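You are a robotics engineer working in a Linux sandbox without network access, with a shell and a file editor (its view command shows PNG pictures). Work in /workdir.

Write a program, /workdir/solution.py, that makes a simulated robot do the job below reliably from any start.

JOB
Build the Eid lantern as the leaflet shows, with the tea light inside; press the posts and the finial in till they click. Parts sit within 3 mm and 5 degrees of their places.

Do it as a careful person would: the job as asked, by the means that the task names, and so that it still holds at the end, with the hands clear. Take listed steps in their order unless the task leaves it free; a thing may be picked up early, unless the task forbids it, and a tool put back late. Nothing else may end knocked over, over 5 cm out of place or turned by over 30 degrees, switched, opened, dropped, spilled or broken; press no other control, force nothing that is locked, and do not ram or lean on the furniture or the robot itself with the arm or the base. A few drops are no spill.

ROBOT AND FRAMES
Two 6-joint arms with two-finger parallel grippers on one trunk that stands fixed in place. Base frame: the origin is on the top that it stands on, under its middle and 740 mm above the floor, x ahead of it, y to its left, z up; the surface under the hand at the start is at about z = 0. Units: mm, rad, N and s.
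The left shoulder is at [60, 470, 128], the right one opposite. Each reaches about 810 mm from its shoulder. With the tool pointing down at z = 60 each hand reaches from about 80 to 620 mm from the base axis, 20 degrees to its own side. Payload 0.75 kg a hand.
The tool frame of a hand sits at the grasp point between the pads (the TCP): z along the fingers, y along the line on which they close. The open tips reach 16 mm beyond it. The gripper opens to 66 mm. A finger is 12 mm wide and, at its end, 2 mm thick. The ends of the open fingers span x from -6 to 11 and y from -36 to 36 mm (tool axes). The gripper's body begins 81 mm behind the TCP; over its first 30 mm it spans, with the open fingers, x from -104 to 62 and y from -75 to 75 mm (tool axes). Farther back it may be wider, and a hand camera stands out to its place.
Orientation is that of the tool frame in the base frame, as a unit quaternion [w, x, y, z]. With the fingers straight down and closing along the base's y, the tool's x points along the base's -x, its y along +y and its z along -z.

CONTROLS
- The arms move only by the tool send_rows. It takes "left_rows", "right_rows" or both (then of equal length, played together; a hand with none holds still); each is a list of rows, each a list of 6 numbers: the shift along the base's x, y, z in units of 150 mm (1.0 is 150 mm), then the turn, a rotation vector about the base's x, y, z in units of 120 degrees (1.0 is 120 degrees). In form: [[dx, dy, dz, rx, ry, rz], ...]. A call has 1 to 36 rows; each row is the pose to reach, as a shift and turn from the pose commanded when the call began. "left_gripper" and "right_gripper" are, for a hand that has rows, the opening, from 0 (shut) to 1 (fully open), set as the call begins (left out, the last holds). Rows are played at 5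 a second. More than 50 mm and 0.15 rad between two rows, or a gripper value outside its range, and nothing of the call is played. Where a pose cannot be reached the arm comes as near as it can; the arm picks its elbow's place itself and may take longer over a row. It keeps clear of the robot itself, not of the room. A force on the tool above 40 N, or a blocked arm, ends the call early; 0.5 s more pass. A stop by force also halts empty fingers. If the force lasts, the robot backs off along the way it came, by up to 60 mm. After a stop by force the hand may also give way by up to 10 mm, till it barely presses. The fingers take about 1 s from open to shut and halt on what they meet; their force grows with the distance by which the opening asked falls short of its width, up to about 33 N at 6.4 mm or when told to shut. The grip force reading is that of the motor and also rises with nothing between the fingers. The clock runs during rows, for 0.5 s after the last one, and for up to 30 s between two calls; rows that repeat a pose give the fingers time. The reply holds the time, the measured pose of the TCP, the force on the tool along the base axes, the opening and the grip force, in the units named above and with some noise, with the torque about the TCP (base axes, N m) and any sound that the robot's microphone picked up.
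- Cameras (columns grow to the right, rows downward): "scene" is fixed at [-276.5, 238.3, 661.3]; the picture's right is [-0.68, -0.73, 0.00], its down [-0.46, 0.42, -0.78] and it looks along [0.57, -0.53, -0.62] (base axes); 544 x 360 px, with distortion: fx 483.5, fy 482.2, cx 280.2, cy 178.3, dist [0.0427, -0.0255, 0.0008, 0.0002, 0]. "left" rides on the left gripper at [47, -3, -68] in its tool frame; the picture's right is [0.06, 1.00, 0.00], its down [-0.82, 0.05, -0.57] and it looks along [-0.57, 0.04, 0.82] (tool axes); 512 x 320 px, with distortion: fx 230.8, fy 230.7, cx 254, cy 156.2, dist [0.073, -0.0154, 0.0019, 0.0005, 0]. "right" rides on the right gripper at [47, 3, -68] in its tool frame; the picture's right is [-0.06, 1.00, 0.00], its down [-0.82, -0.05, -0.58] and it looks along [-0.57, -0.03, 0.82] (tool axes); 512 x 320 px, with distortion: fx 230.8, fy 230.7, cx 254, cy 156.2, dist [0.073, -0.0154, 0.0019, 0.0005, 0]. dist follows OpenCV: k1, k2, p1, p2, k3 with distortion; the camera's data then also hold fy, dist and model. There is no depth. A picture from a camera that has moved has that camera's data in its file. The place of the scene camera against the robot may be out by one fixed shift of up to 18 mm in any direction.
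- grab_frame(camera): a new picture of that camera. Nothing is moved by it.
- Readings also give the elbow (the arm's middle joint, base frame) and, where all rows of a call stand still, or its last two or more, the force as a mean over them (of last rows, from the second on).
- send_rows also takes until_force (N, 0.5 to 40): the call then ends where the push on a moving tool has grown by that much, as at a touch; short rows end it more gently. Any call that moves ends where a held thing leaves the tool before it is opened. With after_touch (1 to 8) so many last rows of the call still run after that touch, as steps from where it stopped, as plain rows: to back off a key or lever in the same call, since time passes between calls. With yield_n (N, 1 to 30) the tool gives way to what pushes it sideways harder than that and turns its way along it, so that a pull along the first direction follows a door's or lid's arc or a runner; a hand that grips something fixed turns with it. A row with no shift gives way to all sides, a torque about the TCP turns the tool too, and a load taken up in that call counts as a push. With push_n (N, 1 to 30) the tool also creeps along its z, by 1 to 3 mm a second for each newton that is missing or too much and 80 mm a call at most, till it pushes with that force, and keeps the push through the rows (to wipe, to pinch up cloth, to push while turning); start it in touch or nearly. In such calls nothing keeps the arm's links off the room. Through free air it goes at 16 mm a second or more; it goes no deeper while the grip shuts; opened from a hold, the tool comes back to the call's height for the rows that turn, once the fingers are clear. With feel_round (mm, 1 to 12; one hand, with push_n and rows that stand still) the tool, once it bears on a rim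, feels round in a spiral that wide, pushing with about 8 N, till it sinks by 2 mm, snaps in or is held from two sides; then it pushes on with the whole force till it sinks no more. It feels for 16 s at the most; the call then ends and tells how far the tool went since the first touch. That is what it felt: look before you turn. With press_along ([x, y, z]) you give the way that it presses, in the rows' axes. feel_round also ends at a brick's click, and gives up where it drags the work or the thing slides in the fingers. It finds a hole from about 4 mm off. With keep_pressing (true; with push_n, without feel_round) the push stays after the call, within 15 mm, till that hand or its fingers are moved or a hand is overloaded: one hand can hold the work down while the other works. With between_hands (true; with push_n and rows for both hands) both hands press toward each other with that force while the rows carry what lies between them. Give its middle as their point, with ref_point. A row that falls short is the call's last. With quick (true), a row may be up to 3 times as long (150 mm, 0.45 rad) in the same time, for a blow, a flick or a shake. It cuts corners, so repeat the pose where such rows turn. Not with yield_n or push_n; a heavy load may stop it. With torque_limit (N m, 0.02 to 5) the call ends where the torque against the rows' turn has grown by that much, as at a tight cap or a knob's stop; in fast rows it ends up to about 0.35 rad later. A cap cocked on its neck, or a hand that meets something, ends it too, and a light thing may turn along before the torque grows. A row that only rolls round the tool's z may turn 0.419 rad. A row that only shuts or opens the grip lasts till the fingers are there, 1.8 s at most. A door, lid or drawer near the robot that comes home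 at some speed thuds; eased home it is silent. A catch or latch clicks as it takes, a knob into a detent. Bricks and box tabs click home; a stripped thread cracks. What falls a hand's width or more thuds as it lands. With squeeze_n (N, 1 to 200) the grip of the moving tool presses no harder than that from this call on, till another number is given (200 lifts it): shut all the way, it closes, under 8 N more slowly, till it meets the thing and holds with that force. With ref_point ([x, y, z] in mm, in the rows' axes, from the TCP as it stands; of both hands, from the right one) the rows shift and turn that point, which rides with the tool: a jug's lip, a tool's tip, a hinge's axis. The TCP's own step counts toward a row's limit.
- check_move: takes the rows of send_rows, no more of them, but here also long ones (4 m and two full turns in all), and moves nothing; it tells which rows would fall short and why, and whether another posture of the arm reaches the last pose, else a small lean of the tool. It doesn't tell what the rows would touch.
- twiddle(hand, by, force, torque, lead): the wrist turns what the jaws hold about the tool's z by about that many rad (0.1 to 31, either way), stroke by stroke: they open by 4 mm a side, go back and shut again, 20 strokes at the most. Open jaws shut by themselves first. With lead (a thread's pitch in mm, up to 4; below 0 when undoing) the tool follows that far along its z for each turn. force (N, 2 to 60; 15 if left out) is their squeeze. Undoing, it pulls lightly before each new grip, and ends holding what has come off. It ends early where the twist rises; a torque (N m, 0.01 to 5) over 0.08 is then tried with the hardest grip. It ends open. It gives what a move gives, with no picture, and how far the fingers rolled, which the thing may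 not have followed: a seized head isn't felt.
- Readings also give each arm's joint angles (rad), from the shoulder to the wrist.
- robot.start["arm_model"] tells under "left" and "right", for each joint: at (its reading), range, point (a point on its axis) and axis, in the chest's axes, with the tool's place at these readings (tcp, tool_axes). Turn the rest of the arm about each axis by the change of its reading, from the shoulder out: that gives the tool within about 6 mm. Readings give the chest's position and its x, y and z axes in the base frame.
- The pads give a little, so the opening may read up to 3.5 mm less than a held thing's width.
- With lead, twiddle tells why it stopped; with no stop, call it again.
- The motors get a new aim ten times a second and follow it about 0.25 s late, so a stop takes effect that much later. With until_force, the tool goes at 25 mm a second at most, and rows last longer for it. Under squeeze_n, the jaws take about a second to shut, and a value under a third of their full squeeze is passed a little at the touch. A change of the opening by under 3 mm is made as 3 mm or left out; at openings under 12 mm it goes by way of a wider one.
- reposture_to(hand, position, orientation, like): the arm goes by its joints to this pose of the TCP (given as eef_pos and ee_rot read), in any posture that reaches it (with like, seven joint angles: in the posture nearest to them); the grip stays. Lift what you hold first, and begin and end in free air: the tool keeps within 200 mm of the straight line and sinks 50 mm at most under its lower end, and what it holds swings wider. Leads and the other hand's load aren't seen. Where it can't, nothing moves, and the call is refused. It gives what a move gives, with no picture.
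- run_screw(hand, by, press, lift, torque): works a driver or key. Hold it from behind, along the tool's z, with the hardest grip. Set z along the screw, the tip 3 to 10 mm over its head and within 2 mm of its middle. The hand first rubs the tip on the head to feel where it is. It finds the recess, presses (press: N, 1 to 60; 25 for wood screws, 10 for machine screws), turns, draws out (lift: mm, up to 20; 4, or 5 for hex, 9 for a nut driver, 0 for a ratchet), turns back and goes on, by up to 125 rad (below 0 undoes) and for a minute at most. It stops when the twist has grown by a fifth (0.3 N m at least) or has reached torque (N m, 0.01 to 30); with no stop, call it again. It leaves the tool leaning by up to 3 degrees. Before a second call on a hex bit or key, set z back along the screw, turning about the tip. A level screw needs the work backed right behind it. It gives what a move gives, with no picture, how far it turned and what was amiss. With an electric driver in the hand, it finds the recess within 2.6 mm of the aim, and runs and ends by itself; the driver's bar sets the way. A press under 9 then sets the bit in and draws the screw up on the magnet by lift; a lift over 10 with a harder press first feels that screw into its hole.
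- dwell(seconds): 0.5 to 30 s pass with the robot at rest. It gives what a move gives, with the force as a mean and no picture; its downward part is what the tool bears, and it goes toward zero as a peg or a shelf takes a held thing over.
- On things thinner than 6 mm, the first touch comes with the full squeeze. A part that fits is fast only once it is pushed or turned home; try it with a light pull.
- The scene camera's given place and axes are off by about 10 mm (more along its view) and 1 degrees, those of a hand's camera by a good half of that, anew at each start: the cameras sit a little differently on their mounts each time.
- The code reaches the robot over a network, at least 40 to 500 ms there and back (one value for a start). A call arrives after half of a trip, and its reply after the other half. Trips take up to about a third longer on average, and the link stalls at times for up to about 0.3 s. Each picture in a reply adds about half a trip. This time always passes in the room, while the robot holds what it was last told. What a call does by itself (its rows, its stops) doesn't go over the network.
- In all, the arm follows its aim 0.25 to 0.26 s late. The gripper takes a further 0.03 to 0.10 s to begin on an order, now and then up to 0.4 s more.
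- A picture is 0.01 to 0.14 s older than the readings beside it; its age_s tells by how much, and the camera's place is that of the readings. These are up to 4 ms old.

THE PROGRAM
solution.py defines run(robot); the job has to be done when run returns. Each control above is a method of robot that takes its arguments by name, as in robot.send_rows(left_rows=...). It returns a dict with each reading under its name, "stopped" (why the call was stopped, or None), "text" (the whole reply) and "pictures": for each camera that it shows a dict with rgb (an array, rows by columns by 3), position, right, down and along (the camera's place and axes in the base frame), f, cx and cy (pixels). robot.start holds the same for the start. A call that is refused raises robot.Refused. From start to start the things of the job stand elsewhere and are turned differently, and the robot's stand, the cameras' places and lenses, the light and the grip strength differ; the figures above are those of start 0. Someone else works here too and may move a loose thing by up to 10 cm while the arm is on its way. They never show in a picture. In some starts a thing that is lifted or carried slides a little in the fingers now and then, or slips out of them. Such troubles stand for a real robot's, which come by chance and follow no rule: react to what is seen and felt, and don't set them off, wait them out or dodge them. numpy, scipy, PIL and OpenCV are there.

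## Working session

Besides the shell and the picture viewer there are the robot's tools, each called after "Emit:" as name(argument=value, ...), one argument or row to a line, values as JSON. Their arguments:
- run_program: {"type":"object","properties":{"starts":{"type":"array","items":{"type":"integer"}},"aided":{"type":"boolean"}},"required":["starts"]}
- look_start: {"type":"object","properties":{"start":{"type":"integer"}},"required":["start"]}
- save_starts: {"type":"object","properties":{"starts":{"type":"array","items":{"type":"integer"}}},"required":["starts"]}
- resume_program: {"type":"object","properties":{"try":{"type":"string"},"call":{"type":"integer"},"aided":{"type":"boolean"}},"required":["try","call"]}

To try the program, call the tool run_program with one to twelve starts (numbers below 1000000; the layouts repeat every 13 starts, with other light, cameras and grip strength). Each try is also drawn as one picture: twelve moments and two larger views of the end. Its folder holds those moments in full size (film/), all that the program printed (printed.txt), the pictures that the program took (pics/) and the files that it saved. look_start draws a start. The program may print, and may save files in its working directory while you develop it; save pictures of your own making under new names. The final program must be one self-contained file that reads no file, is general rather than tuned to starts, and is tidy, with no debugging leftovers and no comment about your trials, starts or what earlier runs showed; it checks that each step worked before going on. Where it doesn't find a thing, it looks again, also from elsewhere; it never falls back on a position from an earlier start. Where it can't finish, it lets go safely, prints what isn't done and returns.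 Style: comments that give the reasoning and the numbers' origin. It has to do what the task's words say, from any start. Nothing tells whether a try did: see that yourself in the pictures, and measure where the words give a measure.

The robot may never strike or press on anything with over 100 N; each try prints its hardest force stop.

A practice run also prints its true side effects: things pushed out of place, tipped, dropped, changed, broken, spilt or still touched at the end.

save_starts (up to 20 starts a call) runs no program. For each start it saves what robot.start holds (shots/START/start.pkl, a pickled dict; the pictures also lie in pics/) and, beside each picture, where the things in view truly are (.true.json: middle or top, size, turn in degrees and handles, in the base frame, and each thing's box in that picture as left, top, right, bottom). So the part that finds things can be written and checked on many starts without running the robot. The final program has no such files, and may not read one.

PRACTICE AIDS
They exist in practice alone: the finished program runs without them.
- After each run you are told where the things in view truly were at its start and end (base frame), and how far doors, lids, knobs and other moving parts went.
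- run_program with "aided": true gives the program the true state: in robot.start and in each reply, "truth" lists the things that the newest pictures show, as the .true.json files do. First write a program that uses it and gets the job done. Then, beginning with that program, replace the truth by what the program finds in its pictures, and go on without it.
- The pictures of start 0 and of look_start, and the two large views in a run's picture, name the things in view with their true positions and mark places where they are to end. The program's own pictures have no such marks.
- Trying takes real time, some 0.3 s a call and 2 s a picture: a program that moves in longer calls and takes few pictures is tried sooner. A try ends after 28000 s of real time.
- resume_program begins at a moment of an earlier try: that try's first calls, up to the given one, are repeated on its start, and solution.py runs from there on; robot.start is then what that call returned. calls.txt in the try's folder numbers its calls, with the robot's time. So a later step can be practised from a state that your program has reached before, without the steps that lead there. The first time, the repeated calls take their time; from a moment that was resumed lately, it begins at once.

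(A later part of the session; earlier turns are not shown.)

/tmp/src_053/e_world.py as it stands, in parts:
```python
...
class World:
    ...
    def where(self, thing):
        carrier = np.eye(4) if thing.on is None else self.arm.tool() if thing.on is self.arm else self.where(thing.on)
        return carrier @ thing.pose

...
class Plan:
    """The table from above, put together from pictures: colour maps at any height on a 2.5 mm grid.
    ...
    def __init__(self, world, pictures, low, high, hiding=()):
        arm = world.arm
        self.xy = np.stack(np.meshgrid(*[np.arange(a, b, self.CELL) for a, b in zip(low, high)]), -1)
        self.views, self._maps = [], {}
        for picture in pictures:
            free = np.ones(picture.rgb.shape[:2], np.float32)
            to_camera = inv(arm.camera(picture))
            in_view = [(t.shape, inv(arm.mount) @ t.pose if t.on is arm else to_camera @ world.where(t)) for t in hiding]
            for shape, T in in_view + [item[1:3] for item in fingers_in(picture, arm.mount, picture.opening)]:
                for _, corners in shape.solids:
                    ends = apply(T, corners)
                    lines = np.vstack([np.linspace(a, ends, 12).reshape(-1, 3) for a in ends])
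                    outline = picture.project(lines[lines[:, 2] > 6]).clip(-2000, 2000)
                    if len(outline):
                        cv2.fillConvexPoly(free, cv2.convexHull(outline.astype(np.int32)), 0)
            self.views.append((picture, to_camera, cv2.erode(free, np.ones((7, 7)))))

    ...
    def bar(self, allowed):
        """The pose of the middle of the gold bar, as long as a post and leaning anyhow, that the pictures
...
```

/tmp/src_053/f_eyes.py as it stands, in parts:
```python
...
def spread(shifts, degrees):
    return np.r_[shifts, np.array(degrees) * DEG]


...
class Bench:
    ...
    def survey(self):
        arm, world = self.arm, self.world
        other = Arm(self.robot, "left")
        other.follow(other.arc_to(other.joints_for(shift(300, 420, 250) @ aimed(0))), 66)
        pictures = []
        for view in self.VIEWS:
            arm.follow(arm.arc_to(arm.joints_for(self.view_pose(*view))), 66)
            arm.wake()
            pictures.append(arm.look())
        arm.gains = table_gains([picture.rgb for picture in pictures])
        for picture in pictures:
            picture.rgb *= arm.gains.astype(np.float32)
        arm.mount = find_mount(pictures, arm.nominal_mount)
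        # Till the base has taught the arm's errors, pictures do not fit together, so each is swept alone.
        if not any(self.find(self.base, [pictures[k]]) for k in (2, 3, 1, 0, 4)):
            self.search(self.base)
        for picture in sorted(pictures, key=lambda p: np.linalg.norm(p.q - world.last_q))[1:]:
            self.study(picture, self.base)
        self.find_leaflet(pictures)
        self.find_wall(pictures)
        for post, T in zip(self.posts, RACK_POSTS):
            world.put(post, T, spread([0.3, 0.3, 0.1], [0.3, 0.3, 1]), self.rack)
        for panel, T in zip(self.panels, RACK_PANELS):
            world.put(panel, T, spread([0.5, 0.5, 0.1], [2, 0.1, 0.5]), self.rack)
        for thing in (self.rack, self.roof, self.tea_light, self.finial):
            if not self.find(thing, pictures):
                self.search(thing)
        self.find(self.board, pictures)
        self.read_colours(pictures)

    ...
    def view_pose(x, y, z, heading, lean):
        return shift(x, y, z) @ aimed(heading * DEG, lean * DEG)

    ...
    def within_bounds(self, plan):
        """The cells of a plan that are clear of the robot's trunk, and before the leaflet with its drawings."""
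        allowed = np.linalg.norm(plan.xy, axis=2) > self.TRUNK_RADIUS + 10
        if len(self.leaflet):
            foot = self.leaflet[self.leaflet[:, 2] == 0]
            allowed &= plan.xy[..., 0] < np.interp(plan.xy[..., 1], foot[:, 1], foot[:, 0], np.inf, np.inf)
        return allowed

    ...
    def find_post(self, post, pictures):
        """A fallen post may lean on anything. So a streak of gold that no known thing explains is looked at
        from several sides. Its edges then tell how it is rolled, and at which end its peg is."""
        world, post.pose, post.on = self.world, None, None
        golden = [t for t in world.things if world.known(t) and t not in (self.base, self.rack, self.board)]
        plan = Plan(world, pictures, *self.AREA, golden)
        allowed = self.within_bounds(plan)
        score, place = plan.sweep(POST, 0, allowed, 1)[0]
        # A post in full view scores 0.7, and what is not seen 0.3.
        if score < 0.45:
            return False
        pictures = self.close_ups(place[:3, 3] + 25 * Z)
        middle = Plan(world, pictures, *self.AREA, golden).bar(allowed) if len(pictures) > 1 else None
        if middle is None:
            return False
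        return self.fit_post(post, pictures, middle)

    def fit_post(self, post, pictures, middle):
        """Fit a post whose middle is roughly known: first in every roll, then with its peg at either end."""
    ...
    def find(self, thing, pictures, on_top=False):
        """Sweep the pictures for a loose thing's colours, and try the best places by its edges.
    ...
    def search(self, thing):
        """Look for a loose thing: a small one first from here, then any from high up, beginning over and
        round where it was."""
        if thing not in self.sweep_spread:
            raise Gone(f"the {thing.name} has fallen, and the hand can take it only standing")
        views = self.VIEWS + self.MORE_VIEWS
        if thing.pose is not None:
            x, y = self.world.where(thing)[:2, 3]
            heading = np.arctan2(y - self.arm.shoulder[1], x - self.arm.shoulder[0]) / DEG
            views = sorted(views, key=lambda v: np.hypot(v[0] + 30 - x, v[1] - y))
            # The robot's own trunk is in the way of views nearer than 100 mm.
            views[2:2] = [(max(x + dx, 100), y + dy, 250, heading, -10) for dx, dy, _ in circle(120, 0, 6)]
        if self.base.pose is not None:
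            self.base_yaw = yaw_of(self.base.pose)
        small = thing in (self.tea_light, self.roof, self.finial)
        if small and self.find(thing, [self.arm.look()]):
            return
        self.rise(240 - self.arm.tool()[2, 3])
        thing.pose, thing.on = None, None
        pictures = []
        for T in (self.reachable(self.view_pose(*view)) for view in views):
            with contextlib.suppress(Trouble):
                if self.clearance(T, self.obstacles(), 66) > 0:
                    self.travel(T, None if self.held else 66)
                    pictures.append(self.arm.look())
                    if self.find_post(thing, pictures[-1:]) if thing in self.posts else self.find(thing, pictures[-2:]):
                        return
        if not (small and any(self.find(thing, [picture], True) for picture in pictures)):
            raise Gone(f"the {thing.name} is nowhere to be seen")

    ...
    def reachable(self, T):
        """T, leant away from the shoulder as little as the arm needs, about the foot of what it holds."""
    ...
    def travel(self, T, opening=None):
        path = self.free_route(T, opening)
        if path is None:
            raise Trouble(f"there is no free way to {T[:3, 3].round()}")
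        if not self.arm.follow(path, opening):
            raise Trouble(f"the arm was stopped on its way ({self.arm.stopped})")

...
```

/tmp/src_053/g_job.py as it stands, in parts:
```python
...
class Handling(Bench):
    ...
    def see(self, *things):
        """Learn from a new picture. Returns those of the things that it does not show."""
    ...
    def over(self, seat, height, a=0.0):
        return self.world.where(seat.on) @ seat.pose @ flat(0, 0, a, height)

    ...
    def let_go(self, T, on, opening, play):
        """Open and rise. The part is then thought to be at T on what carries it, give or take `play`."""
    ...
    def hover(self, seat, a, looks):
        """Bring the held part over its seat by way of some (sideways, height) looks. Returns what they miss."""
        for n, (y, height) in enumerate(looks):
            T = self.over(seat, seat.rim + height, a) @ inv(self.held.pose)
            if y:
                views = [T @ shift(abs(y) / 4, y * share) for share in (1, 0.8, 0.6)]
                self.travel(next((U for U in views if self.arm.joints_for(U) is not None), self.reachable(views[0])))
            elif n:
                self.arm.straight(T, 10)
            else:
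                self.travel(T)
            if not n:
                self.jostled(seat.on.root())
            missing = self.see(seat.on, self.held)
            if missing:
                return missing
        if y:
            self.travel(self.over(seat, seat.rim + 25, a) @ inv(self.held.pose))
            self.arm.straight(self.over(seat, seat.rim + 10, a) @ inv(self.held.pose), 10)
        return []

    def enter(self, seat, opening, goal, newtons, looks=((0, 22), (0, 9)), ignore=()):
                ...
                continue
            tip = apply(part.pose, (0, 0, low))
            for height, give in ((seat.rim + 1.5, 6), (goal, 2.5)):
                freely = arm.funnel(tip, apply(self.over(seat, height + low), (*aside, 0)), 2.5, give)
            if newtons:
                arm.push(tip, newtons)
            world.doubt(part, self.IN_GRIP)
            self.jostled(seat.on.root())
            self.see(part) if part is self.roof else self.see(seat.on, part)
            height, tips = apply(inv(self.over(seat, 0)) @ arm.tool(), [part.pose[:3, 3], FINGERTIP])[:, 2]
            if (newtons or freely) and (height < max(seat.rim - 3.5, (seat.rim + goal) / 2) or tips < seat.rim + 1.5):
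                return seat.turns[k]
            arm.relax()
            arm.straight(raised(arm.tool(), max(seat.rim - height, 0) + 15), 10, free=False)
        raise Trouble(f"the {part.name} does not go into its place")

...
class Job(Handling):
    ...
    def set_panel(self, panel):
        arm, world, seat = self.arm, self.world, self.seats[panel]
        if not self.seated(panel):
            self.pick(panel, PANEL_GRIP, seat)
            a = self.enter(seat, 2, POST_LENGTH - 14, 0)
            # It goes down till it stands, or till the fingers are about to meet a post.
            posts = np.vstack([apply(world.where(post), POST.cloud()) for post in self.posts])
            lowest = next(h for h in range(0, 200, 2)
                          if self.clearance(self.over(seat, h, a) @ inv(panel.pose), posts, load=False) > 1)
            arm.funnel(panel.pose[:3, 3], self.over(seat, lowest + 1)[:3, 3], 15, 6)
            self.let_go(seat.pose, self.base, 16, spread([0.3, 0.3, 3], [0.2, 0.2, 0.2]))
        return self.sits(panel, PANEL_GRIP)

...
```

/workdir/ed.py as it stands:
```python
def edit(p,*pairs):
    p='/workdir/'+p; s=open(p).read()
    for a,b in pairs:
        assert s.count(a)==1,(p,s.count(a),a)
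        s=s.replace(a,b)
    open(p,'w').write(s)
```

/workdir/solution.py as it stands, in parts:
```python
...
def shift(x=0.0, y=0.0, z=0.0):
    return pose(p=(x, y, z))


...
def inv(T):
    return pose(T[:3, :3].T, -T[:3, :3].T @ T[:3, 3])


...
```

View /tmp/a.jpg

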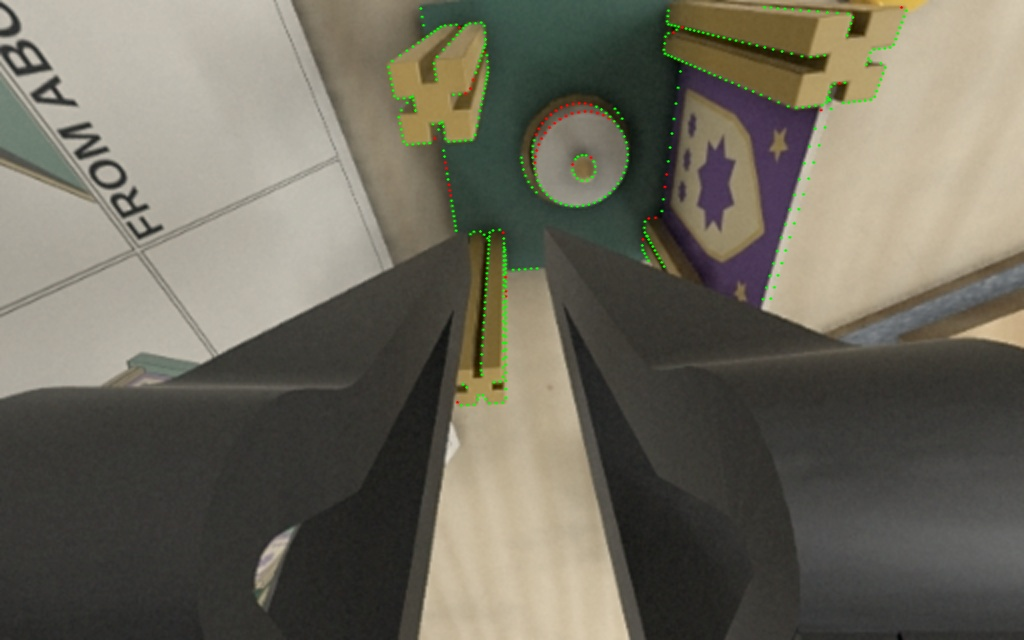

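```bash
cd /workdir && cat > /tmp/e1.py <<'EOF'
from ed import edit
edit('src/e_world.py',
('''            in_view = [(t.shape, inv(arm.mount) @ t.pose if t.on is arm else to_camera @ world.where(t)) for t in hiding]
''','''            in_view = [(t.shape, inv(arm.mount) @ t.pose if t.on is arm else to_camera @ world.where(t))
                       for t in hiding]
'''))
edit('src/f_eyes.py',
('''        middle = Plan(world, pictures, *self.AREA, golden).bar(allowed) if len(pictures) > 1 else None
        if middle is None:
            return False
        return self.fit_post(post, pictures, middle)
''','''        middle = Plan(world, pictures, *self.AREA, golden).bar(allowed) if len(pictures) > 1 else None
        return middle is not None and self.fit_post(post, pictures, middle)
'''),
('''        pictures = []
        for T in (self.reachable(self.view_pose(*view)) for view in views):
''','''        pictures, find = [], self.find_post if thing in self.posts else self.find
        for T in (self.reachable(self.view_pose(*view)) for view in views):
'''),
('''                    if self.find_post(thing, pictures[-1:]) if thing in self.posts else self.find(thing, pictures[-2:]):
''','''                    if find(thing, pictures[-2:]):
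'''),
('''        """A fallen post may lean on anything. So a streak of gold that no known thing explains is looked at
        from several sides. Its edges then tell how it is rolled, and at which end its peg is."""
''','''        """A fallen post may lean on anything. So a streak of gold in the last picture that no known thing
        explains is looked at from several sides. Its edges then tell its roll, and at which end its peg is."""
'''),
('''        plan = Plan(world, pictures, *self.AREA, golden)
        allowed = self.within_bounds(plan)
        score, place''','''        plan = Plan(world, pictures[-1:], *self.AREA, golden)
        allowed = self.within_bounds(plan)
        score, place'''))
edit('src/g_job.py',
('''            self.see(part) if part is self.roof else self.see(seat.on, part)
''','''            # From here the roof hides what it is put on.
            self.see(*([part] if part is self.roof else [seat.on, part]))
'''),
('''            self.let_go(seat.pose, self.base, 16, spread([0.3, 0.3, 3], [0.2, 0.2, 0.2]))
''','''            # The grooves leave it only its height, and it ends no higher than where it is let go.
            drop = (inv(self.over(seat, 0)) @ world.where(panel))[2, 3]
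            self.let_go(seat.pose, self.base, 16, spread([0.3, 0.3, np.clip(drop / 2, 0.7, 3)], [0.2] * 3))
'''),
('''        """Bring the held part over its seat by way of some (sideways, height) looks. Returns what they miss."""
        for n, (y, height) in enumerate(looks):
            T = self.over(seat, seat.rim + height, a) @ inv(self.held.pose)
            if y:
                views = [T @ shift(abs(y) / 4, y * share) for share in (1, 0.8, 0.6)]
''','''        """Bring the held part over its seat by way of some (aside, height) looks. Returns what they miss."""
        for n, (aside, height) in enumerate(looks):
            T = self.over(seat, seat.rim + height, a) @ inv(self.held.pose)
            if aside:
                views = [T @ shift(abs(aside) / 4, aside * share) for share in (1, 0.8, 0.6)]
'''),
('''        if y:
            self.travel(self.over(seat, seat.rim + 25, a)''','''        if looks[-1][0]:
            self.travel(self.over(seat, seat.rim + 25, a)'''))
EOF
PYTHONPATH=. python3 /tmp/e1.py && awk 'length>120{print FILENAME": "FNR": "length}' src/*.py; ./build.sh; python3 -m pyflakes solution.py 2>&1 | head; grep -n "open(\|pickle\|truth" solution.py
```

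```text
2116 solution.py
python3.13: No module named pyflakes
```

Emit:
run_program(
  starts=[1001,1002,1003,1004,1005,1006,1007,1008,1009,1010,1011,1012],
)

```text
start 1001: the program ran to its end; ended at 705 s after 410 calls; force stops 0; side effects: none; picture: runs/055_start1001/film.png
truly, at the start (base frame, mm): lantern base middle [360.0, -145.0, 11.0], turned -20.0 degrees; green lantern panel middle [330.0, 8.0, 57.0], turned -94.0 degrees; purple lantern panel middle [296.0, 11.0, 57.0], turned -94.0 degrees; purple lantern panel middle [228.0, 16.0, 57.0], turned -94.0 degrees; green lantern panel middle [262.0, 14.0, 57.0], turned -94.0 degrees; battery tea light middle [132.0, -168.0, 18.0], turned -154.0 degrees; lantern roof middle [304.0, -445.0, 37.0], turned -145.0 degrees; lantern post middle [125.0, 53.0, 65.0], turned -94.0 degrees; lantern post middle [121.0, -3.0, 65.0], turned -94.0 degrees; lantern post middle [180.0, 48.0, 65.0], turned -94.0 degrees; lantern post middle [176.0, -8.0, 65.0], turned -94.0 degrees; crescent finial middle [378.0, -266.0, 9.0], turned 87.0 degrees; lantern parts board middle [282.0, -347.0, 10.0], turned -95.0 degrees; green t-shirt middle [254.0, 258.0, 23.0], its own corners (two of the hem, then the upper outer ends) [[165.0, 238.0, 2.0], [235.0, 179.0, 15.0], [309.0, 170.0, 11.0], [219.0, 359.0, 1.0]], the middle of its top edge [361.0, 225.0, 14.0], 24% lying open; lantern leaflet middle [569.0, -170.0, 133.0], turned -90.0 degrees; lantern parts rack middle [218.0, 17.0, 11.0], turned -94.0 degrees
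truly, at the end (base frame, mm): lantern base middle [357.0, -149.0, 11.0], turned -22.0 degrees; purple lantern panel middle [373.0, -111.0, 67.0], turned 158.0 degrees; green lantern panel middle [318.0, -133.0, 67.0], turned -113.0 degrees; lantern roof middle [358.0, -149.0, 142.0], turned -112.0 degrees; lantern post middle [302.0, -172.0, 62.0], turned -113.0 degrees; lantern post middle [334.0, -94.0, 62.0], turned -112.0 degrees; lantern post middle [412.0, -126.0, 62.0], turned -112.0 degrees; crescent finial middle [358.0, -149.0, 186.0], turned 67.0 degrees; green t-shirt middle [254.0, 258.0, 23.0], its own corners (two of the hem, then the upper outer ends) [[165.0, 238.0, 2.0], [235.0, 179.0, 15.0], [309.0, 170.0, 11.0], [219.0, 359.0, 1.0]], the middle of its top edge [361.0, 225.0, 14.0], 24% lying open; lantern parts rack middle [217.0, 15.0, 11.0], turned -94.0 degrees; lantern leaflet middle [569.0, -170.0, 133.0], turned -90.0 degrees; lantern parts board middle [283.0, -346.0, 10.0], turned -94.0 degrees
The lantern is built.

start 1002: the program ran to its end; ended at 702 s after 403 calls; force stops 0; side effects: none; picture: runs/055_start1002/film.png
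truly, at the start (base frame, mm): lantern base middle [344.0, -171.0, 11.0], turned -43.0 degrees; green lantern panel middle [431.0, 12.0, 57.0], turned -86.0 degrees; purple lantern panel middle [397.0, 10.0, 57.0], turned -86.0 degrees; purple lantern panel middle [329.0, 6.0, 57.0], turned -86.0 degrees; green lantern panel middle [363.0, 8.0, 57.0], turned -86.0 degrees; battery tea light middle [475.0, -136.0, 18.0], turned -58.0 degrees; lantern roof middle [409.0, -403.0, 37.0], turned -1.0 degrees; lantern post middle [222.0, 27.0, 65.0], turned -86.0 degrees; lantern post middle [225.0, -29.0, 65.0], turned -86.0 degrees; lantern post middle [277.0, 30.0, 65.0], turned -86.0 degrees; lantern post middle [280.0, -26.0, 65.0], turned -86.0 degrees; crescent finial middle [302.0, -470.0, 17.0], turned 158.0 degrees; lantern parts rack middle [318.0, 5.0, 11.0], turned -86.0 degrees; green t-shirt middle [304.0, 208.0, 23.0], its own corners (two of the hem, then the upper outer ends) [[215.0, 188.0, 2.0], [285.0, 129.0, 15.0], [359.0, 120.0, 11.0], [269.0, 309.0, 1.0]], the middle of its top edge [411.0, 175.0, 14.0], 24% lying open; lantern parts board middle [289.0, -454.0, 10.0], turned -88.0 degrees; lantern leaflet middle [618.0, -235.0, 133.0], turned -90.0 degrees
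truly, at the end (base frame, mm): lantern base middle [339.0, -175.0, 11.0], turned -42.0 degrees; green lantern panel middle [371.0, -204.0, 67.0], turned -132.0 degrees; purple lantern panel middle [311.0, -207.0, 67.0], turned 138.0 degrees; purple lantern panel middle [367.0, -145.0, 67.0], turned 138.0 degrees; green lantern panel middle [309.0, -147.0, 67.0], turned -133.0 degrees; battery tea light middle [339.0, -176.0, 36.0], turned -119.0 degrees; lantern roof middle [339.0, -175.0, 142.0], turned 48.0 degrees; lantern post middle [280.0, -178.0, 62.0], turned -132.0 degrees; lantern post middle [336.0, -116.0, 62.0], turned -132.0 degrees; lantern post middle [342.0, -235.0, 62.0], turned -132.0 degrees; lantern post middle [399.0, -173.0, 62.0], turned -132.0 degrees; crescent finial middle [339.0, -175.0, 186.0], turned -132.0 degrees; green t-shirt middle [304.0, 208.0, 23.0], its own corners (two of the hem, then the upper outer ends) [[215.0, 188.0, 2.0], [285.0, 129.0, 15.0], [359.0, 120.0, 11.0], [269.0, 309.0, 1.0]], the middle of its top edge [411.0, 175.0, 14.0], 24% lying open; lantern parts rack middle [319.0, 4.0, 11.0], turned -86.0 degrees; lantern leaflet middle [618.0, -235.0, 133.0], turned -90.0 degrees
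The lantern is built.

start 1003: the program ran to its end; ended at 583 s after 390 calls; force stops 0; side effects: none; picture: runs/055_start1003/film.png
truly, at the start (base frame, mm): lantern base middle [330.0, -213.0, 11.0], turned 171.0 degrees; green lantern panel middle [420.0, 38.0, 57.0], turned -67.0 degrees; purple lantern panel middle [389.0, 25.0, 57.0], turned -67.0 degrees; purple lantern panel middle [326.0, -2.0, 57.0], turned -67.0 degrees; green lantern panel middle [357.0, 11.0, 57.0], turned -67.0 degrees; battery tea light middle [229.0, -354.0, 26.0], turned -151.0 degrees; lantern roof middle [423.0, -448.0, 39.0], turned 1.0 degrees; lantern post middle [218.0, -18.0, 65.0], turned -67.0 degrees; lantern post middle [240.0, -69.0, 65.0], turned -67.0 degrees; lantern post middle [269.0, 4.0, 65.0], turned -67.0 degrees; lantern post middle [290.0, -48.0, 65.0], turned -67.0 degrees; crescent finial middle [151.0, -272.0, 9.0], turned 148.0 degrees; lantern parts board middle [321.0, -439.0, 10.0], turned -98.0 degrees; green t-shirt middle [304.0, 208.0, 23.0], its own corners (two of the hem, then the upper outer ends) [[215.0, 188.0, 2.0], [285.0, 129.0, 15.0], [359.0, 120.0, 11.0], [269.0, 309.0, 1.0]], the middle of its top edge [411.0, 175.0, 14.0], 24% lying open; lantern leaflet middle [619.0, -220.0, 133.0], turned -90.0 degrees
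truly, at the end (base frame, mm): lantern base middle [324.0, -210.0, 11.0], turned 170.0 degrees; purple lantern panel middle [331.0, -168.0, 67.0], turned 170.0 degrees; green lantern panel middle [283.0, -202.0, 67.0], turned -100.0 degrees; lantern roof middle [325.0, -210.0, 142.0], turned 80.0 degrees; lantern post middle [275.0, -244.0, 62.0], turned -10.0 degrees; lantern post middle [289.0, -161.0, 62.0], turned -9.0 degrees; lantern post middle [372.0, -175.0, 62.0], turned -9.0 degrees; crescent finial middle [325.0, -210.0, 186.0], turned -101.0 degrees; green t-shirt middle [304.0, 208.0, 23.0], its own corners (two of the hem, then the upper outer ends) [[215.0, 188.0, 2.0], [285.0, 129.0, 15.0], [359.0, 120.0, 11.0], [269.0, 309.0, 1.0]], the middle of its top edge [411.0, 175.0, 14.0], 24% lying open; lantern parts rack middle [316.0, -7.0, 11.0], turned -67.0 degrees; lantern parts board middle [321.0, -439.0, 10.0], turned -98.0 degrees
The lantern is built.

start 1004: the program ran to its end; ended at 881 s after 496 calls; force stops 0; side effects: none; picture: runs/055_start1004/film.png
truly, at the start (base frame, mm): lantern base middle [425.0, -204.0, 11.0], turned 83.0 degrees; green lantern panel middle [356.0, 36.0, 57.0], turned -66.0 degrees; purple lantern panel middle [325.0, 22.0, 57.0], turned -66.0 degrees; purple lantern panel middle [263.0, -6.0, 57.0], turned -66.0 degrees; green lantern panel middle [294.0, 8.0, 57.0], turned -66.0 degrees; battery tea light middle [200.0, -520.0, 18.0], turned -153.0 degrees; lantern roof middle [191.0, -316.0, 37.0], turned -117.0 degrees; lantern post middle [155.0, -24.0, 65.0], turned -66.0 degrees; lantern post middle [178.0, -75.0, 65.0], turned -66.0 degrees; lantern post middle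 [205.0, -1.0, 65.0], turned -66.0 degrees; lantern post middle [228.0, -52.0, 65.0], turned -66.0 degrees; crescent finial middle [311.0, -223.0, 9.0], turned -28.0 degrees; lantern parts board middle [289.0, -397.0, 10.0], turned -93.0 degrees; green t-shirt middle [304.0, 208.0, 23.0], its own corners (two of the hem, then the upper outer ends) [[215.0, 188.0, 2.0], [285.0, 129.0, 15.0], [359.0, 120.0, 11.0], [269.0, 309.0, 1.0]], the middle of its top edge [411.0, 175.0, 14.0], 24% lying open; lantern leaflet middle [619.0, -220.0, 133.0], turned -90.0 degrees
truly, at the end (base frame, mm): lantern base middle [416.0, -205.0, 11.0], turned 85.0 degrees; green lantern panel middle [420.0, -164.0, 67.0], turned 175.0 degrees; purple lantern panel middle [375.0, -201.0, 67.0], turned -95.0 degrees; green lantern panel middle [413.0, -247.0, 67.0], turned 175.0 degrees; lantern roof middle [415.0, -206.0, 142.0], turned 175.0 degrees; lantern post middle [371.0, -243.0, 62.0], turned 175.0 degrees; lantern post middle [378.0, -160.0, 62.0], turned -95.0 degrees; lantern post middle [454.0, -251.0, 62.0], turned 174.0 degrees; lantern post middle [462.0, -167.0, 62.0], turned -94.0 degrees; crescent finial middle [415.0, -206.0, 186.0], turned -5.0 degrees; green t-shirt middle [304.0, 208.0, 23.0], its own corners (two of the hem, then the upper outer ends) [[215.0, 188.0, 2.0], [285.0, 129.0, 15.0], [359.0, 120.0, 11.0], [269.0, 309.0, 1.0]], the middle of its top edge [411.0, 175.0, 14.0], 24% lying open; lantern leaflet middle [619.0, -220.0, 133.0], turned -90.0 degrees; lantern parts board middle [289.0, -397.0, 10.0], turned -93.0 degrees
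The lantern is built.

start 1005: the program ran to its end; ended at 569 s after 412 calls; force stops 0; side effects: none; picture: runs/055_start1005/film.png
truly, at the start (base frame, mm): lantern base middle [281.0, -191.0, 11.0], turned 177.0 degrees; green lantern panel middle [462.0, -46.0, 57.0], turned -96.0 degrees; purple lantern panel middle [428.0, -43.0, 57.0], turned -96.0 degrees; purple lantern panel middle [360.0, -36.0, 57.0], turned -96.0 degrees; green lantern panel middle [394.0, -40.0, 57.0], turned -96.0 degrees; battery tea light middle [349.0, -537.0, 18.0], turned -109.0 degrees; lantern roof middle [376.0, -325.0, 39.0], turned -88.0 degrees; lantern post middle [258.0, 2.0, 65.0], turned -96.0 degrees; lantern post middle [252.0, -54.0, 65.0], turned -96.0 degrees; lantern post middle [312.0, -4.0, 65.0], turned -96.0 degrees; lantern post middle [307.0, -59.0, 65.0], turned -96.0 degrees; crescent finial middle [203.0, -482.0, 9.0], turned 40.0 degrees; lantern parts rack middle [349.0, -35.0, 11.0], turned -96.0 degrees; lantern parts board middle [325.0, -405.0, 10.0], turned -90.0 degrees; green t-shirt middle [304.0, 208.0, 23.0], its own corners (two of the hem, then the upper outer ends) [[215.0, 188.0, 2.0], [285.0, 129.0, 15.0], [359.0, 120.0, 11.0], [269.0, 309.0, 1.0]], the middle of its top edge [411.0, 175.0, 14.0], 24% lying open; lantern leaflet middle [612.0, -211.0, 133.0], turned -92.0 degrees
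truly, at the end (base frame, mm): lantern base middle [276.0, -201.0, 11.0], turned 179.0 degrees; green lantern panel middle [318.0, -203.0, 67.0], turned -90.0 degrees; purple lantern panel middle [276.0, -243.0, 67.0], turned 179.0 degrees; purple lantern panel middle [277.0, -159.0, 67.0], turned 179.0 degrees; green lantern panel middle [234.0, -201.0, 67.0], turned -90.0 degrees; lantern roof middle [278.0, -202.0, 142.0], turned -91.0 degrees; lantern post middle [234.0, -243.0, 62.0], turned -91.0 degrees; lantern post middle [235.0, -159.0, 62.0], turned -91.0 degrees; lantern post middle [318.0, -244.0, 62.0], turned -90.0 degrees; lantern post middle [319.0, -160.0, 62.0], turned -91.0 degrees; crescent finial middle [278.0, -202.0, 186.0], turned 90.0 degrees; green t-shirt middle [304.0, 208.0, 23.0], its own corners (two of the hem, then the upper outer ends) [[215.0, 188.0, 2.0], [285.0, 129.0, 15.0], [359.0, 120.0, 11.0], [269.0, 309.0, 1.0]], the middle of its top edge [411.0, 175.0, 14.0], 24% lying open; lantern leaflet middle [612.0, -211.0, 133.0], turned -92.0 degrees; lantern parts rack middle [350.0, -35.0, 11.0], turned -96.0 degrees; lantern parts board middle [325.0, -406.0, 10.0], turned -90.0 degrees
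The lantern is built.

start 1006: the program ran to its end; ended at 603 s after 390 calls; force stops 0; side effects: none; picture: runs/055_start1006/film.png
truly, at the start (base frame, mm): lantern base middle [274.0, -146.0, 11.0], turned 178.0 degrees; green lantern panel middle [318.0, 32.0, 57.0], turned -89.0 degrees; purple lantern panel middle [284.0, 31.0, 57.0], turned -89.0 degrees; purple lantern panel middle [216.0, 31.0, 57.0], turned -89.0 degrees; green lantern panel middle [250.0, 31.0, 57.0], turned -89.0 degrees; battery tea light middle [409.0, -83.0, 18.0], turned -82.0 degrees; lantern roof middle [350.0, -438.0, 37.0], turned -121.0 degrees; lantern post middle [110.0, 57.0, 65.0], turned -89.0 degrees; lantern post middle [111.0, 1.0, 65.0], turned -89.0 degrees; lantern post middle [165.0, 58.0, 65.0], turned -89.0 degrees; lantern post middle [166.0, 2.0, 65.0], turned -89.0 degrees; crescent finial middle [94.0, -329.0, 9.0], turned 139.0 degrees; lantern parts board middle [272.0, -367.0, 10.0], turned -68.0 degrees; lantern leaflet middle [560.0, -200.0, 133.0], turned -92.0 degrees; green t-shirt middle [254.0, 258.0, 23.0], its own corners (two of the hem, then the upper outer ends) [[165.0, 238.0, 2.0], [235.0, 179.0, 15.0], [309.0, 170.0, 11.0], [219.0, 359.0, 1.0]], the middle of its top edge [361.0, 225.0, 14.0], 24% lying open
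truly, at the end (base frame, mm): lantern base middle [269.0, -152.0, 11.0], turned 177.0 degrees; purple lantern panel middle [272.0, -110.0, 67.0], turned 177.0 degrees; green lantern panel middle [227.0, -150.0, 67.0], turned -93.0 degrees; lantern roof middle [269.0, -151.0, 142.0], turned -3.0 degrees; lantern post middle [225.0, -192.0, 62.0], turned -93.0 degrees; lantern post middle [229.0, -108.0, 62.0], turned -94.0 degrees; lantern post middle [313.0, -112.0, 62.0], turned -93.0 degrees; crescent finial middle [269.0, -151.0, 186.0], turned -93.0 degrees; green t-shirt middle [254.0, 258.0, 23.0], its own corners (two of the hem, then the upper outer ends) [[165.0, 238.0, 2.0], [235.0, 179.0, 15.0], [309.0, 170.0, 11.0], [219.0, 359.0, 1.0]], the middle of its top edge [361.0, 225.0, 14.0], 24% lying open; lantern leaflet middle [560.0, -200.0, 133.0], turned -92.0 degrees; lantern parts rack middle [205.0, 31.0, 11.0], turned -90.0 degrees; lantern parts board middle [273.0, -367.0, 10.0], turned -68.0 degrees
The lantern is built.

start 1007: the program ran to its end; ended at 573 s after 396 calls; force stops 0; side effects: none; picture: runs/055_start1007/film.png
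truly, at the start (base frame, mm): lantern base middle [338.0, -187.0, 11.0], turned -96.0 degrees; green lantern panel middle [402.0, 19.0, 57.0], turned -95.0 degrees; purple lantern panel middle [368.0, 22.0, 57.0], turned -95.0 degrees; purple lantern panel middle [300.0, 28.0, 57.0], turned -95.0 degrees; green lantern panel middle [334.0, 25.0, 57.0], turned -95.0 degrees; battery tea light middle [145.0, -158.0, 18.0], turned 165.0 degrees; lantern roof middle [319.0, -487.0, 37.0], turned -119.0 degrees; lantern post middle [198.0, 65.0, 65.0], turned -95.0 degrees; lantern post middle [193.0, 10.0, 65.0], turned -95.0 degrees; lantern post middle [252.0, 60.0, 65.0], turned -95.0 degrees; lantern post middle [247.0, 5.0, 65.0], turned -95.0 degrees; crescent finial middle [353.0, -372.0, 17.0], turned -174.0 degrees; lantern parts rack middle [290.0, 29.0, 11.0], turned -95.0 degrees; green t-shirt middle [304.0, 258.0, 23.0], its own corners (two of the hem, then the upper outer ends) [[215.0, 238.0, 2.0], [285.0, 179.0, 15.0], [359.0, 170.0, 11.0], [269.0, 359.0, 1.0]], the middle of its top edge [411.0, 225.0, 14.0], 24% lying open; lantern parts board middle [280.0, -383.0, 10.0], turned -113.0 degrees; lantern leaflet middle [587.0, -235.0, 133.0], turned -90.0 degrees
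truly, at the end (base frame, mm): lantern base middle [330.0, -191.0, 11.0], turned -96.0 degrees; green lantern panel middle [372.0, -196.0, 67.0], turned -96.0 degrees; purple lantern panel middle [325.0, -233.0, 67.0], turned 174.0 degrees; purple lantern panel middle [335.0, -149.0, 67.0], turned 174.0 degrees; green lantern panel middle [288.0, -187.0, 67.0], turned -96.0 degrees; lantern roof middle [329.0, -192.0, 142.0], turned -6.0 degrees; lantern post middle [283.0, -229.0, 62.0], turned -96.0 degrees; lantern post middle [293.0, -145.0, 62.0], turned -97.0 degrees; lantern post middle [367.0, -238.0, 62.0], turned 174.0 degrees; lantern post middle [376.0, -154.0, 62.0], turned -96.0 degrees; crescent finial middle [329.0, -192.0, 186.0], turned -97.0 degrees; green t-shirt middle [304.0, 258.0, 23.0], its own corners (two of the hem, then the upper outer ends) [[215.0, 238.0, 2.0], [285.0, 179.0, 15.0], [359.0, 170.0, 11.0], [269.0, 359.0, 1.0]], the middle of its top edge [411.0, 225.0, 14.0], 24% lying open; lantern parts rack middle [289.0, 27.0, 11.0], turned -95.0 degrees; lantern parts board middle [280.0, -383.0, 10.0], turned -113.0 degrees; lantern leaflet middle [587.0, -235.0, 133.0], turned -90.0 degrees
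The lantern is built.

start 1008: the program ran to its end; ended at 649 s after 415 calls; force stops 0; side effects: none; picture: runs/055_start1008/film.png
truly, at the start (base frame, mm): lantern base middle [372.0, -252.0, 11.0], turned 140.0 degrees; green lantern panel middle [381.0, -18.0, 57.0], turned -94.0 degrees; purple lantern panel middle [347.0, -16.0, 57.0], turned -94.0 degrees; purple lantern panel middle [279.0, -11.0, 57.0], turned -94.0 degrees; green lantern panel middle [313.0, -13.0, 57.0], turned -94.0 degrees; battery tea light middle [127.0, -339.0, 18.0], turned 2.0 degrees; lantern roof middle [384.0, -474.0, 39.0], turned 73.0 degrees; lantern post middle [175.0, 24.0, 65.0], turned -94.0 degrees; lantern post middle [172.0, -32.0, 65.0], turned -94.0 degrees; lantern post middle [230.0, 20.0, 65.0], turned -94.0 degrees; lantern post middle [226.0, -36.0, 65.0], turned -94.0 degrees; crescent finial middle [233.0, -281.0, 9.0], turned -175.0 degrees; lantern parts board middle [313.0, -444.0, 10.0], turned -92.0 degrees; green t-shirt middle [304.0, 208.0, 23.0], its own corners (two of the hem, then the upper outer ends) [[215.0, 188.0, 2.0], [285.0, 129.0, 15.0], [359.0, 120.0, 11.0], [269.0, 309.0, 1.0]], the middle of its top edge [411.0, 175.0, 14.0], 24% lying open; lantern leaflet middle [584.0, -268.0, 133.0], turned -91.0 degrees
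truly, at the end (base frame, mm): lantern base middle [369.0, -254.0, 11.0], turned 138.0 degrees; purple lantern panel middle [397.0, -222.0, 67.0], turned 138.0 degrees; green lantern panel middle [338.0, -226.0, 67.0], turned -131.0 degrees; lantern roof middle [369.0, -253.0, 142.0], turned 138.0 degrees; lantern post middle [310.0, -257.0, 62.0], turned -132.0 degrees; lantern post middle [366.0, -195.0, 62.0], turned -132.0 degrees; lantern post middle [429.0, -251.0, 62.0], turned -131.0 degrees; crescent finial middle [369.0, -253.0, 186.0], turned 49.0 degrees; green t-shirt middle [304.0, 208.0, 23.0], its own corners (two of the hem, then the upper outer ends) [[215.0, 188.0, 2.0], [285.0, 129.0, 15.0], [359.0, 120.0, 11.0], [269.0, 309.0, 1.0]], the middle of its top edge [411.0, 175.0, 14.0], 24% lying open; lantern parts rack middle [269.0, -9.0, 11.0], turned -94.0 degrees; lantern leaflet middle [584.0, -268.0, 133.0], turned -91.0 degrees; lantern parts board middle [313.0, -444.0, 10.0], turned -92.0 degrees
The lantern is built.

start 1009: the program ran to its end; ended at 688 s after 424 calls; force stops 0; side effects: none; picture: runs/055_start1009/film.png
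truly, at the start (base frame, mm): lantern base middle [281.0, -224.0, 11.0], turned -102.0 degrees; green lantern panel middle [381.0, -55.0, 57.0], turned -106.0 degrees; purple lantern panel middle [348.0, -45.0, 57.0], turned -106.0 degrees; purple lantern panel middle [283.0, -26.0, 57.0], turned -106.0 degrees; green lantern panel middle [316.0, -35.0, 57.0], turned -106.0 degrees; battery tea light middle [397.0, -202.0, 18.0], turned -54.0 degrees; lantern roof middle [386.0, -456.0, 37.0], turned 0.0 degrees; lantern post middle [190.0, 31.0, 65.0], turned -106.0 degrees; lantern post middle [174.0, -23.0, 65.0], turned -106.0 degrees; lantern post middle [242.0, 16.0, 65.0], turned -106.0 degrees; lantern post middle [226.0, -38.0, 65.0], turned -106.0 degrees; crescent finial middle [459.0, -276.0, 9.0], turned 101.0 degrees; lantern parts board middle [295.0, -395.0, 10.0], turned -96.0 degrees; green t-shirt middle [304.0, 208.0, 23.0], its own corners (two of the hem, then the upper outer ends) [[215.0, 188.0, 2.0], [285.0, 129.0, 15.0], [359.0, 120.0, 11.0], [269.0, 309.0, 1.0]], the middle of its top edge [411.0, 175.0, 14.0], 24% lying open; lantern leaflet middle [605.0, -221.0, 133.0], turned -90.0 degrees
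truly, at the end (base frame, mm): lantern base middle [271.0, -233.0, 11.0], turned -100.0 degrees; purple lantern panel middle [279.0, -192.0, 67.0], turned 170.0 degrees; green lantern panel middle [230.0, -225.0, 67.0], turned -100.0 degrees; lantern roof middle [271.0, -233.0, 142.0], turned 80.0 degrees; lantern post middle [222.0, -267.0, 62.0], turned -100.0 degrees; lantern post middle [237.0, -184.0, 62.0], turned -100.0 degrees; lantern post middle [320.0, -199.0, 62.0], turned -100.0 degrees; crescent finial middle [271.0, -234.0, 186.0], turned 79.0 degrees; green t-shirt middle [304.0, 208.0, 23.0], its own corners (two of the hem, then the upper outer ends) [[215.0, 188.0, 2.0], [285.0, 129.0, 15.0], [359.0, 120.0, 11.0], [269.0, 309.0, 1.0]], the middle of its top edge [411.0, 175.0, 14.0], 24% lying open; lantern parts rack middle [273.0, -23.0, 11.0], turned -106.0 degrees; lantern parts board middle [296.0, -394.0, 10.0], turned -96.0 degrees
The lantern is built.

start 1010: the program ran to its end; ended at 511 s after 362 calls; force stops 0; side effects: none; picture: runs/055_start1010/film.png
truly, at the start (base frame, mm): lantern base middle [367.0, -228.0, 11.0], turned 6.0 degrees; green lantern panel middle [350.0, -14.0, 57.0], turned -79.0 degrees; purple lantern panel middle [317.0, -20.0, 57.0], turned -79.0 degrees; purple lantern panel middle [250.0, -34.0, 57.0], turned -79.0 degrees; green lantern panel middle [283.0, -27.0, 57.0], turned -79.0 degrees; battery tea light middle [239.0, -374.0, 26.0], turned 86.0 degrees; lantern roof middle [388.0, -434.0, 39.0], turned 162.0 degrees; lantern post middle [141.0, -27.0, 65.0], turned -79.0 degrees; lantern post middle [152.0, -82.0, 65.0], turned -79.0 degrees; lantern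 post middle [195.0, -16.0, 65.0], turned -79.0 degrees; lantern post middle [206.0, -71.0, 65.0], turned -79.0 degrees; crescent finial middle [271.0, -523.0, 9.0], turned 141.0 degrees; lantern parts board middle [280.0, -409.0, 10.0], turned -90.0 degrees; lantern leaflet middle [619.0, -220.0, 133.0], turned -90.0 degrees; green t-shirt middle [304.0, 208.0, 23.0], its own corners (two of the hem, then the upper outer ends) [[215.0, 188.0, 2.0], [285.0, 129.0, 15.0], [359.0, 120.0, 11.0], [269.0, 309.0, 1.0]], the middle of its top edge [411.0, 175.0, 14.0], 24% lying open
truly, at the end (base frame, mm): lantern base middle [363.0, -231.0, 11.0], turned 4.0 degrees; green lantern panel middle [360.0, -189.0, 67.0], turned -177.0 degrees; purple lantern panel middle [321.0, -234.0, 67.0], turned -87.0 degrees; lantern roof middle [363.0, -231.0, 142.0], turned -176.0 degrees; lantern post middle [324.0, -276.0, 62.0], turned -176.0 degrees; lantern post middle [319.0, -192.0, 62.0], turned -177.0 degrees; lantern post middle [402.0, -186.0, 62.0], turned -176.0 degrees; crescent finial middle [362.0, -231.0, 186.0], turned 3.0 degrees; green t-shirt middle [304.0, 208.0, 23.0], its own corners (two of the hem, then the upper outer ends) [[215.0, 188.0, 2.0], [285.0, 129.0, 15.0], [359.0, 120.0, 11.0], [269.0, 309.0, 1.0]], the middle of its top edge [411.0, 175.0, 14.0], 24% lying open; lantern parts rack middle [240.0, -36.0, 11.0], turned -79.0 degrees; lantern leaflet middle [619.0, -220.0, 133.0], turned -90.0 degrees; lantern parts board middle [280.0, -409.0, 10.0], turned -90.0 degrees
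The lantern is built.

start 1011: the program ran to its end; ended at 544 s after 378 calls; force stops 0; side effects: none; picture: runs/055_start1011/film.png
truly, at the start (base frame, mm): lantern base middle [386.0, -207.0, 11.0], turned 75.0 degrees; green lantern panel middle [336.0, 7.0, 57.0], turned -86.0 degrees; purple lantern panel middle [302.0, 5.0, 57.0], turned -86.0 degrees; purple lantern panel middle [234.0, -1.0, 57.0], turned -86.0 degrees; green lantern panel middle [268.0, 2.0, 57.0], turned -86.0 degrees; battery tea light middle [245.0, -347.0, 26.0], turned -134.0 degrees; lantern roof middle [190.0, -162.0, 31.0], turned 107.0 degrees; lantern post middle [126.0, 19.0, 65.0], turned -86.0 degrees; lantern post middle [131.0, -37.0, 65.0], turned -86.0 degrees; lantern post middle [181.0, 23.0, 65.0], turned -86.0 degrees; lantern post middle [186.0, -33.0, 65.0], turned -86.0 degrees; crescent finial middle [424.0, -365.0, 9.0], turned -32.0 degrees; lantern parts rack middle [223.0, -2.0, 11.0], turned -86.0 degrees; lantern parts board middle [285.0, -377.0, 10.0], turned -88.0 degrees; lantern leaflet middle [571.0, -110.0, 133.0], turned -90.0 degrees; green t-shirt middle [254.0, 258.0, 23.0], its own corners (two of the hem, then the upper outer ends) [[165.0, 238.0, 2.0], [235.0, 179.0, 15.0], [309.0, 170.0, 11.0], [219.0, 359.0, 1.0]], the middle of its top edge [361.0, 225.0, 14.0], 24% lying open
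truly, at the end (base frame, mm): lantern base middle [380.0, -210.0, 11.0], turned 74.0 degrees; green lantern panel middle [421.0, -221.0, 67.0], turned -106.0 degrees; purple lantern panel middle [369.0, -251.0, 67.0], turned 164.0 degrees; purple lantern panel middle [392.0, -170.0, 67.0], turned 164.0 degrees; green lantern panel middle [340.0, -198.0, 67.0], turned -106.0 degrees; lantern roof middle [380.0, -210.0, 142.0], turned 74.0 degrees; lantern post middle [328.0, -239.0, 62.0], turned -106.0 degrees; lantern post middle [351.0, -158.0, 62.0], turned -107.0 degrees; lantern post middle [432.0, -181.0, 62.0], turned -106.0 degrees; crescent finial middle [380.0, -210.0, 186.0], turned 74.0 degrees; green t-shirt middle [254.0, 258.0, 23.0], its own corners (two of the hem, then the upper outer ends) [[165.0, 238.0, 2.0], [235.0, 179.0, 15.0], [309.0, 170.0, 11.0], [219.0, 359.0, 1.0]], the middle of its top edge [361.0, 225.0, 14.0], 24% lying open; lantern parts rack middle [222.0, -3.0, 11.0], turned -85.0 degrees; lantern leaflet middle [571.0, -110.0, 133.0], turned -90.0 degrees; lantern parts board middle [285.0, -377.0, 10.0], turned -88.0 degrees
The lantern is built.

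start 1012: the program ran to its end; ended at 615 s after 424 calls; force stops 0; side effects: none; picture: runs/055_start1012/film.png
truly, at the start (base frame, mm): lantern base middle [402.0, -250.0, 11.0], turned -7.0 degrees; green lantern panel middle [415.0, -57.0, 57.0], turned -91.0 degrees; purple lantern panel middle [382.0, -57.0, 57.0], turned -91.0 degrees; purple lantern panel middle [314.0, -56.0, 57.0], turned -91.0 degrees; green lantern panel middle [348.0, -57.0, 57.0], turned -91.0 degrees; battery tea light middle [409.0, -365.0, 26.0], turned -110.0 degrees; lantern roof middle [167.0, -213.0, 31.0], turned -14.0 degrees; lantern post middle [208.0, -27.0, 65.0], turned -91.0 degrees; lantern post middle [207.0, -83.0, 65.0], turned -91.0 degrees; lantern post middle [263.0, -27.0, 65.0], turned -91.0 degrees; lantern post middle [262.0, -83.0, 65.0], turned -91.0 degrees; crescent finial middle [373.0, -458.0, 17.0], turned 154.0 degrees; lantern parts board middle [308.0, -423.0, 10.0], turned -94.0 degrees; green t-shirt middle [304.0, 208.0, 23.0], its own corners (two of the hem, then the upper outer ends) [[215.0, 188.0, 2.0], [285.0, 129.0, 15.0], [359.0, 120.0, 11.0], [269.0, 309.0, 1.0]], the middle of its top edge [411.0, 175.0, 14.0], 24% lying open; lantern leaflet middle [604.0, -239.0, 133.0], turned -90.0 degrees; lantern parts rack middle [303.0, -56.0, 11.0], turned -91.0 degrees
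truly, at the end (base frame, mm): lantern base middle [396.0, -254.0, 11.0], turned -8.0 degrees; green lantern panel middle [402.0, -212.0, 67.0], turned 172.0 degrees; purple lantern panel middle [355.0, -248.0, 67.0], turned -98.0 degrees; lantern roof middle [396.0, -255.0, 142.0], turned -98.0 degrees; lantern post middle [349.0, -290.0, 62.0], turned 172.0 degrees; lantern post middle [360.0, -207.0, 62.0], turned -98.0 degrees; lantern post middle [443.0, -218.0, 62.0], turned 172.0 degrees; crescent finial middle [395.0, -255.0, 186.0], turned -8.0 degrees; green t-shirt middle [304.0, 208.0, 23.0], its own corners (two of the hem, then the upper outer ends) [[215.0, 188.0, 2.0], [285.0, 129.0, 15.0], [359.0, 120.0, 11.0], [269.0, 309.0, 1.0]], the middle of its top edge [411.0, 175.0, 14.0], 24% lying open; lantern leaflet middle [604.0, -239.0, 133.0], turned -90.0 degrees; lantern parts rack middle [303.0, -57.0, 11.0], turned -90.0 degrees; lantern parts board middle [309.0, -423.0, 10.0], turned -94.0 degrees
The lantern is built.
```

```bash
cd /workdir && cp solution.py /tmp/good_055.py && cp -r src /tmp/src_055 && ls runs/055_start1004 && head -c 1500 runs/055_start1004/calls.txt && grep -c "" runs/055_start1004/calls.txt && grep -il "thud" runs/055_*/calls.txt
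```

```text
calls.txt
film
film.png
pics
printed.txt
solution.py
1 1.9 s send_rows
2 4.0 s send_rows
3 5.2 s reposture_to
4 5.6 s grab_frame
5 8.5 s send_rows
6 8.8 s grab_frame
7 11.1 s send_rows
8 11.5 s grab_frame
9 13.8 s send_rows
10 14.2 s grab_frame
11 17.5 s send_rows
12 17.9 s grab_frame
13 32.9 s send_rows
14 33.3 s grab_frame
15 34.0 s grab_frame
16 38.4 s send_rows
17 41.7 s send_rows
18 42.1 s grab_frame
19 47.0 s send_rows
20 47.4 s grab_frame
21 49.2 s send_rows
22 49.6 s grab_frame
23 51.2 s send_rows
24 52.5 s send_rows
25 53.8 s send_rows
26 56.0 s send_rows
27 58.1 s send_rows
28 59.6 s send_rows
29 60.0 s grab_frame
30 62.4 s send_rows
31 63.7 s send_rows
32 65.0 s send_rows
33 66.3 s send_rows
34 67.6 s send_rows
35 69.1 s send_rows
36 70.8 s send_rows
37 73.0 s send_rows
38 76.0 s send_rows
39 76.4 s grab_frame
40 79.2 s send_rows
41 79.6 s grab_frame
42 81.3 s send_rows
43 82.7 s send_rows
44 84.0 s send_rows
45 86.3 s send_rows
46 88.4 s send_rows
47 91.5 s send_rows
48 91.9 s grab_frame
49 94.0 s send_rows
50 94.5 s grab_frame
51 96.5 s send_rows
52 97.8 s send_rows
53 99.1 s send_rows
54 100.4 s send_rows
55 101.7 s send_rows
56 103.0 s send_rows
57 104.4 s send_rows
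58 105.7 s send_rows
59 107.4 s send_rows
60 107.8 s grab_frame
61 110.2 s send_rows
62 113.5 s send_rows
63 115.4 s send_rows
64 117.6 s send_rows
65 122.6 s send_rows
66 123.0 s grab_frame
67 126.1 s send_rows
68 126.5 s grab_frame
69 128.2 s send_rows
70 129.7 s send_rows
71 131.0 s send_rows
72 133.4 s send_rows
73 135.5 s send_rows
74 142.9 s sen496
```

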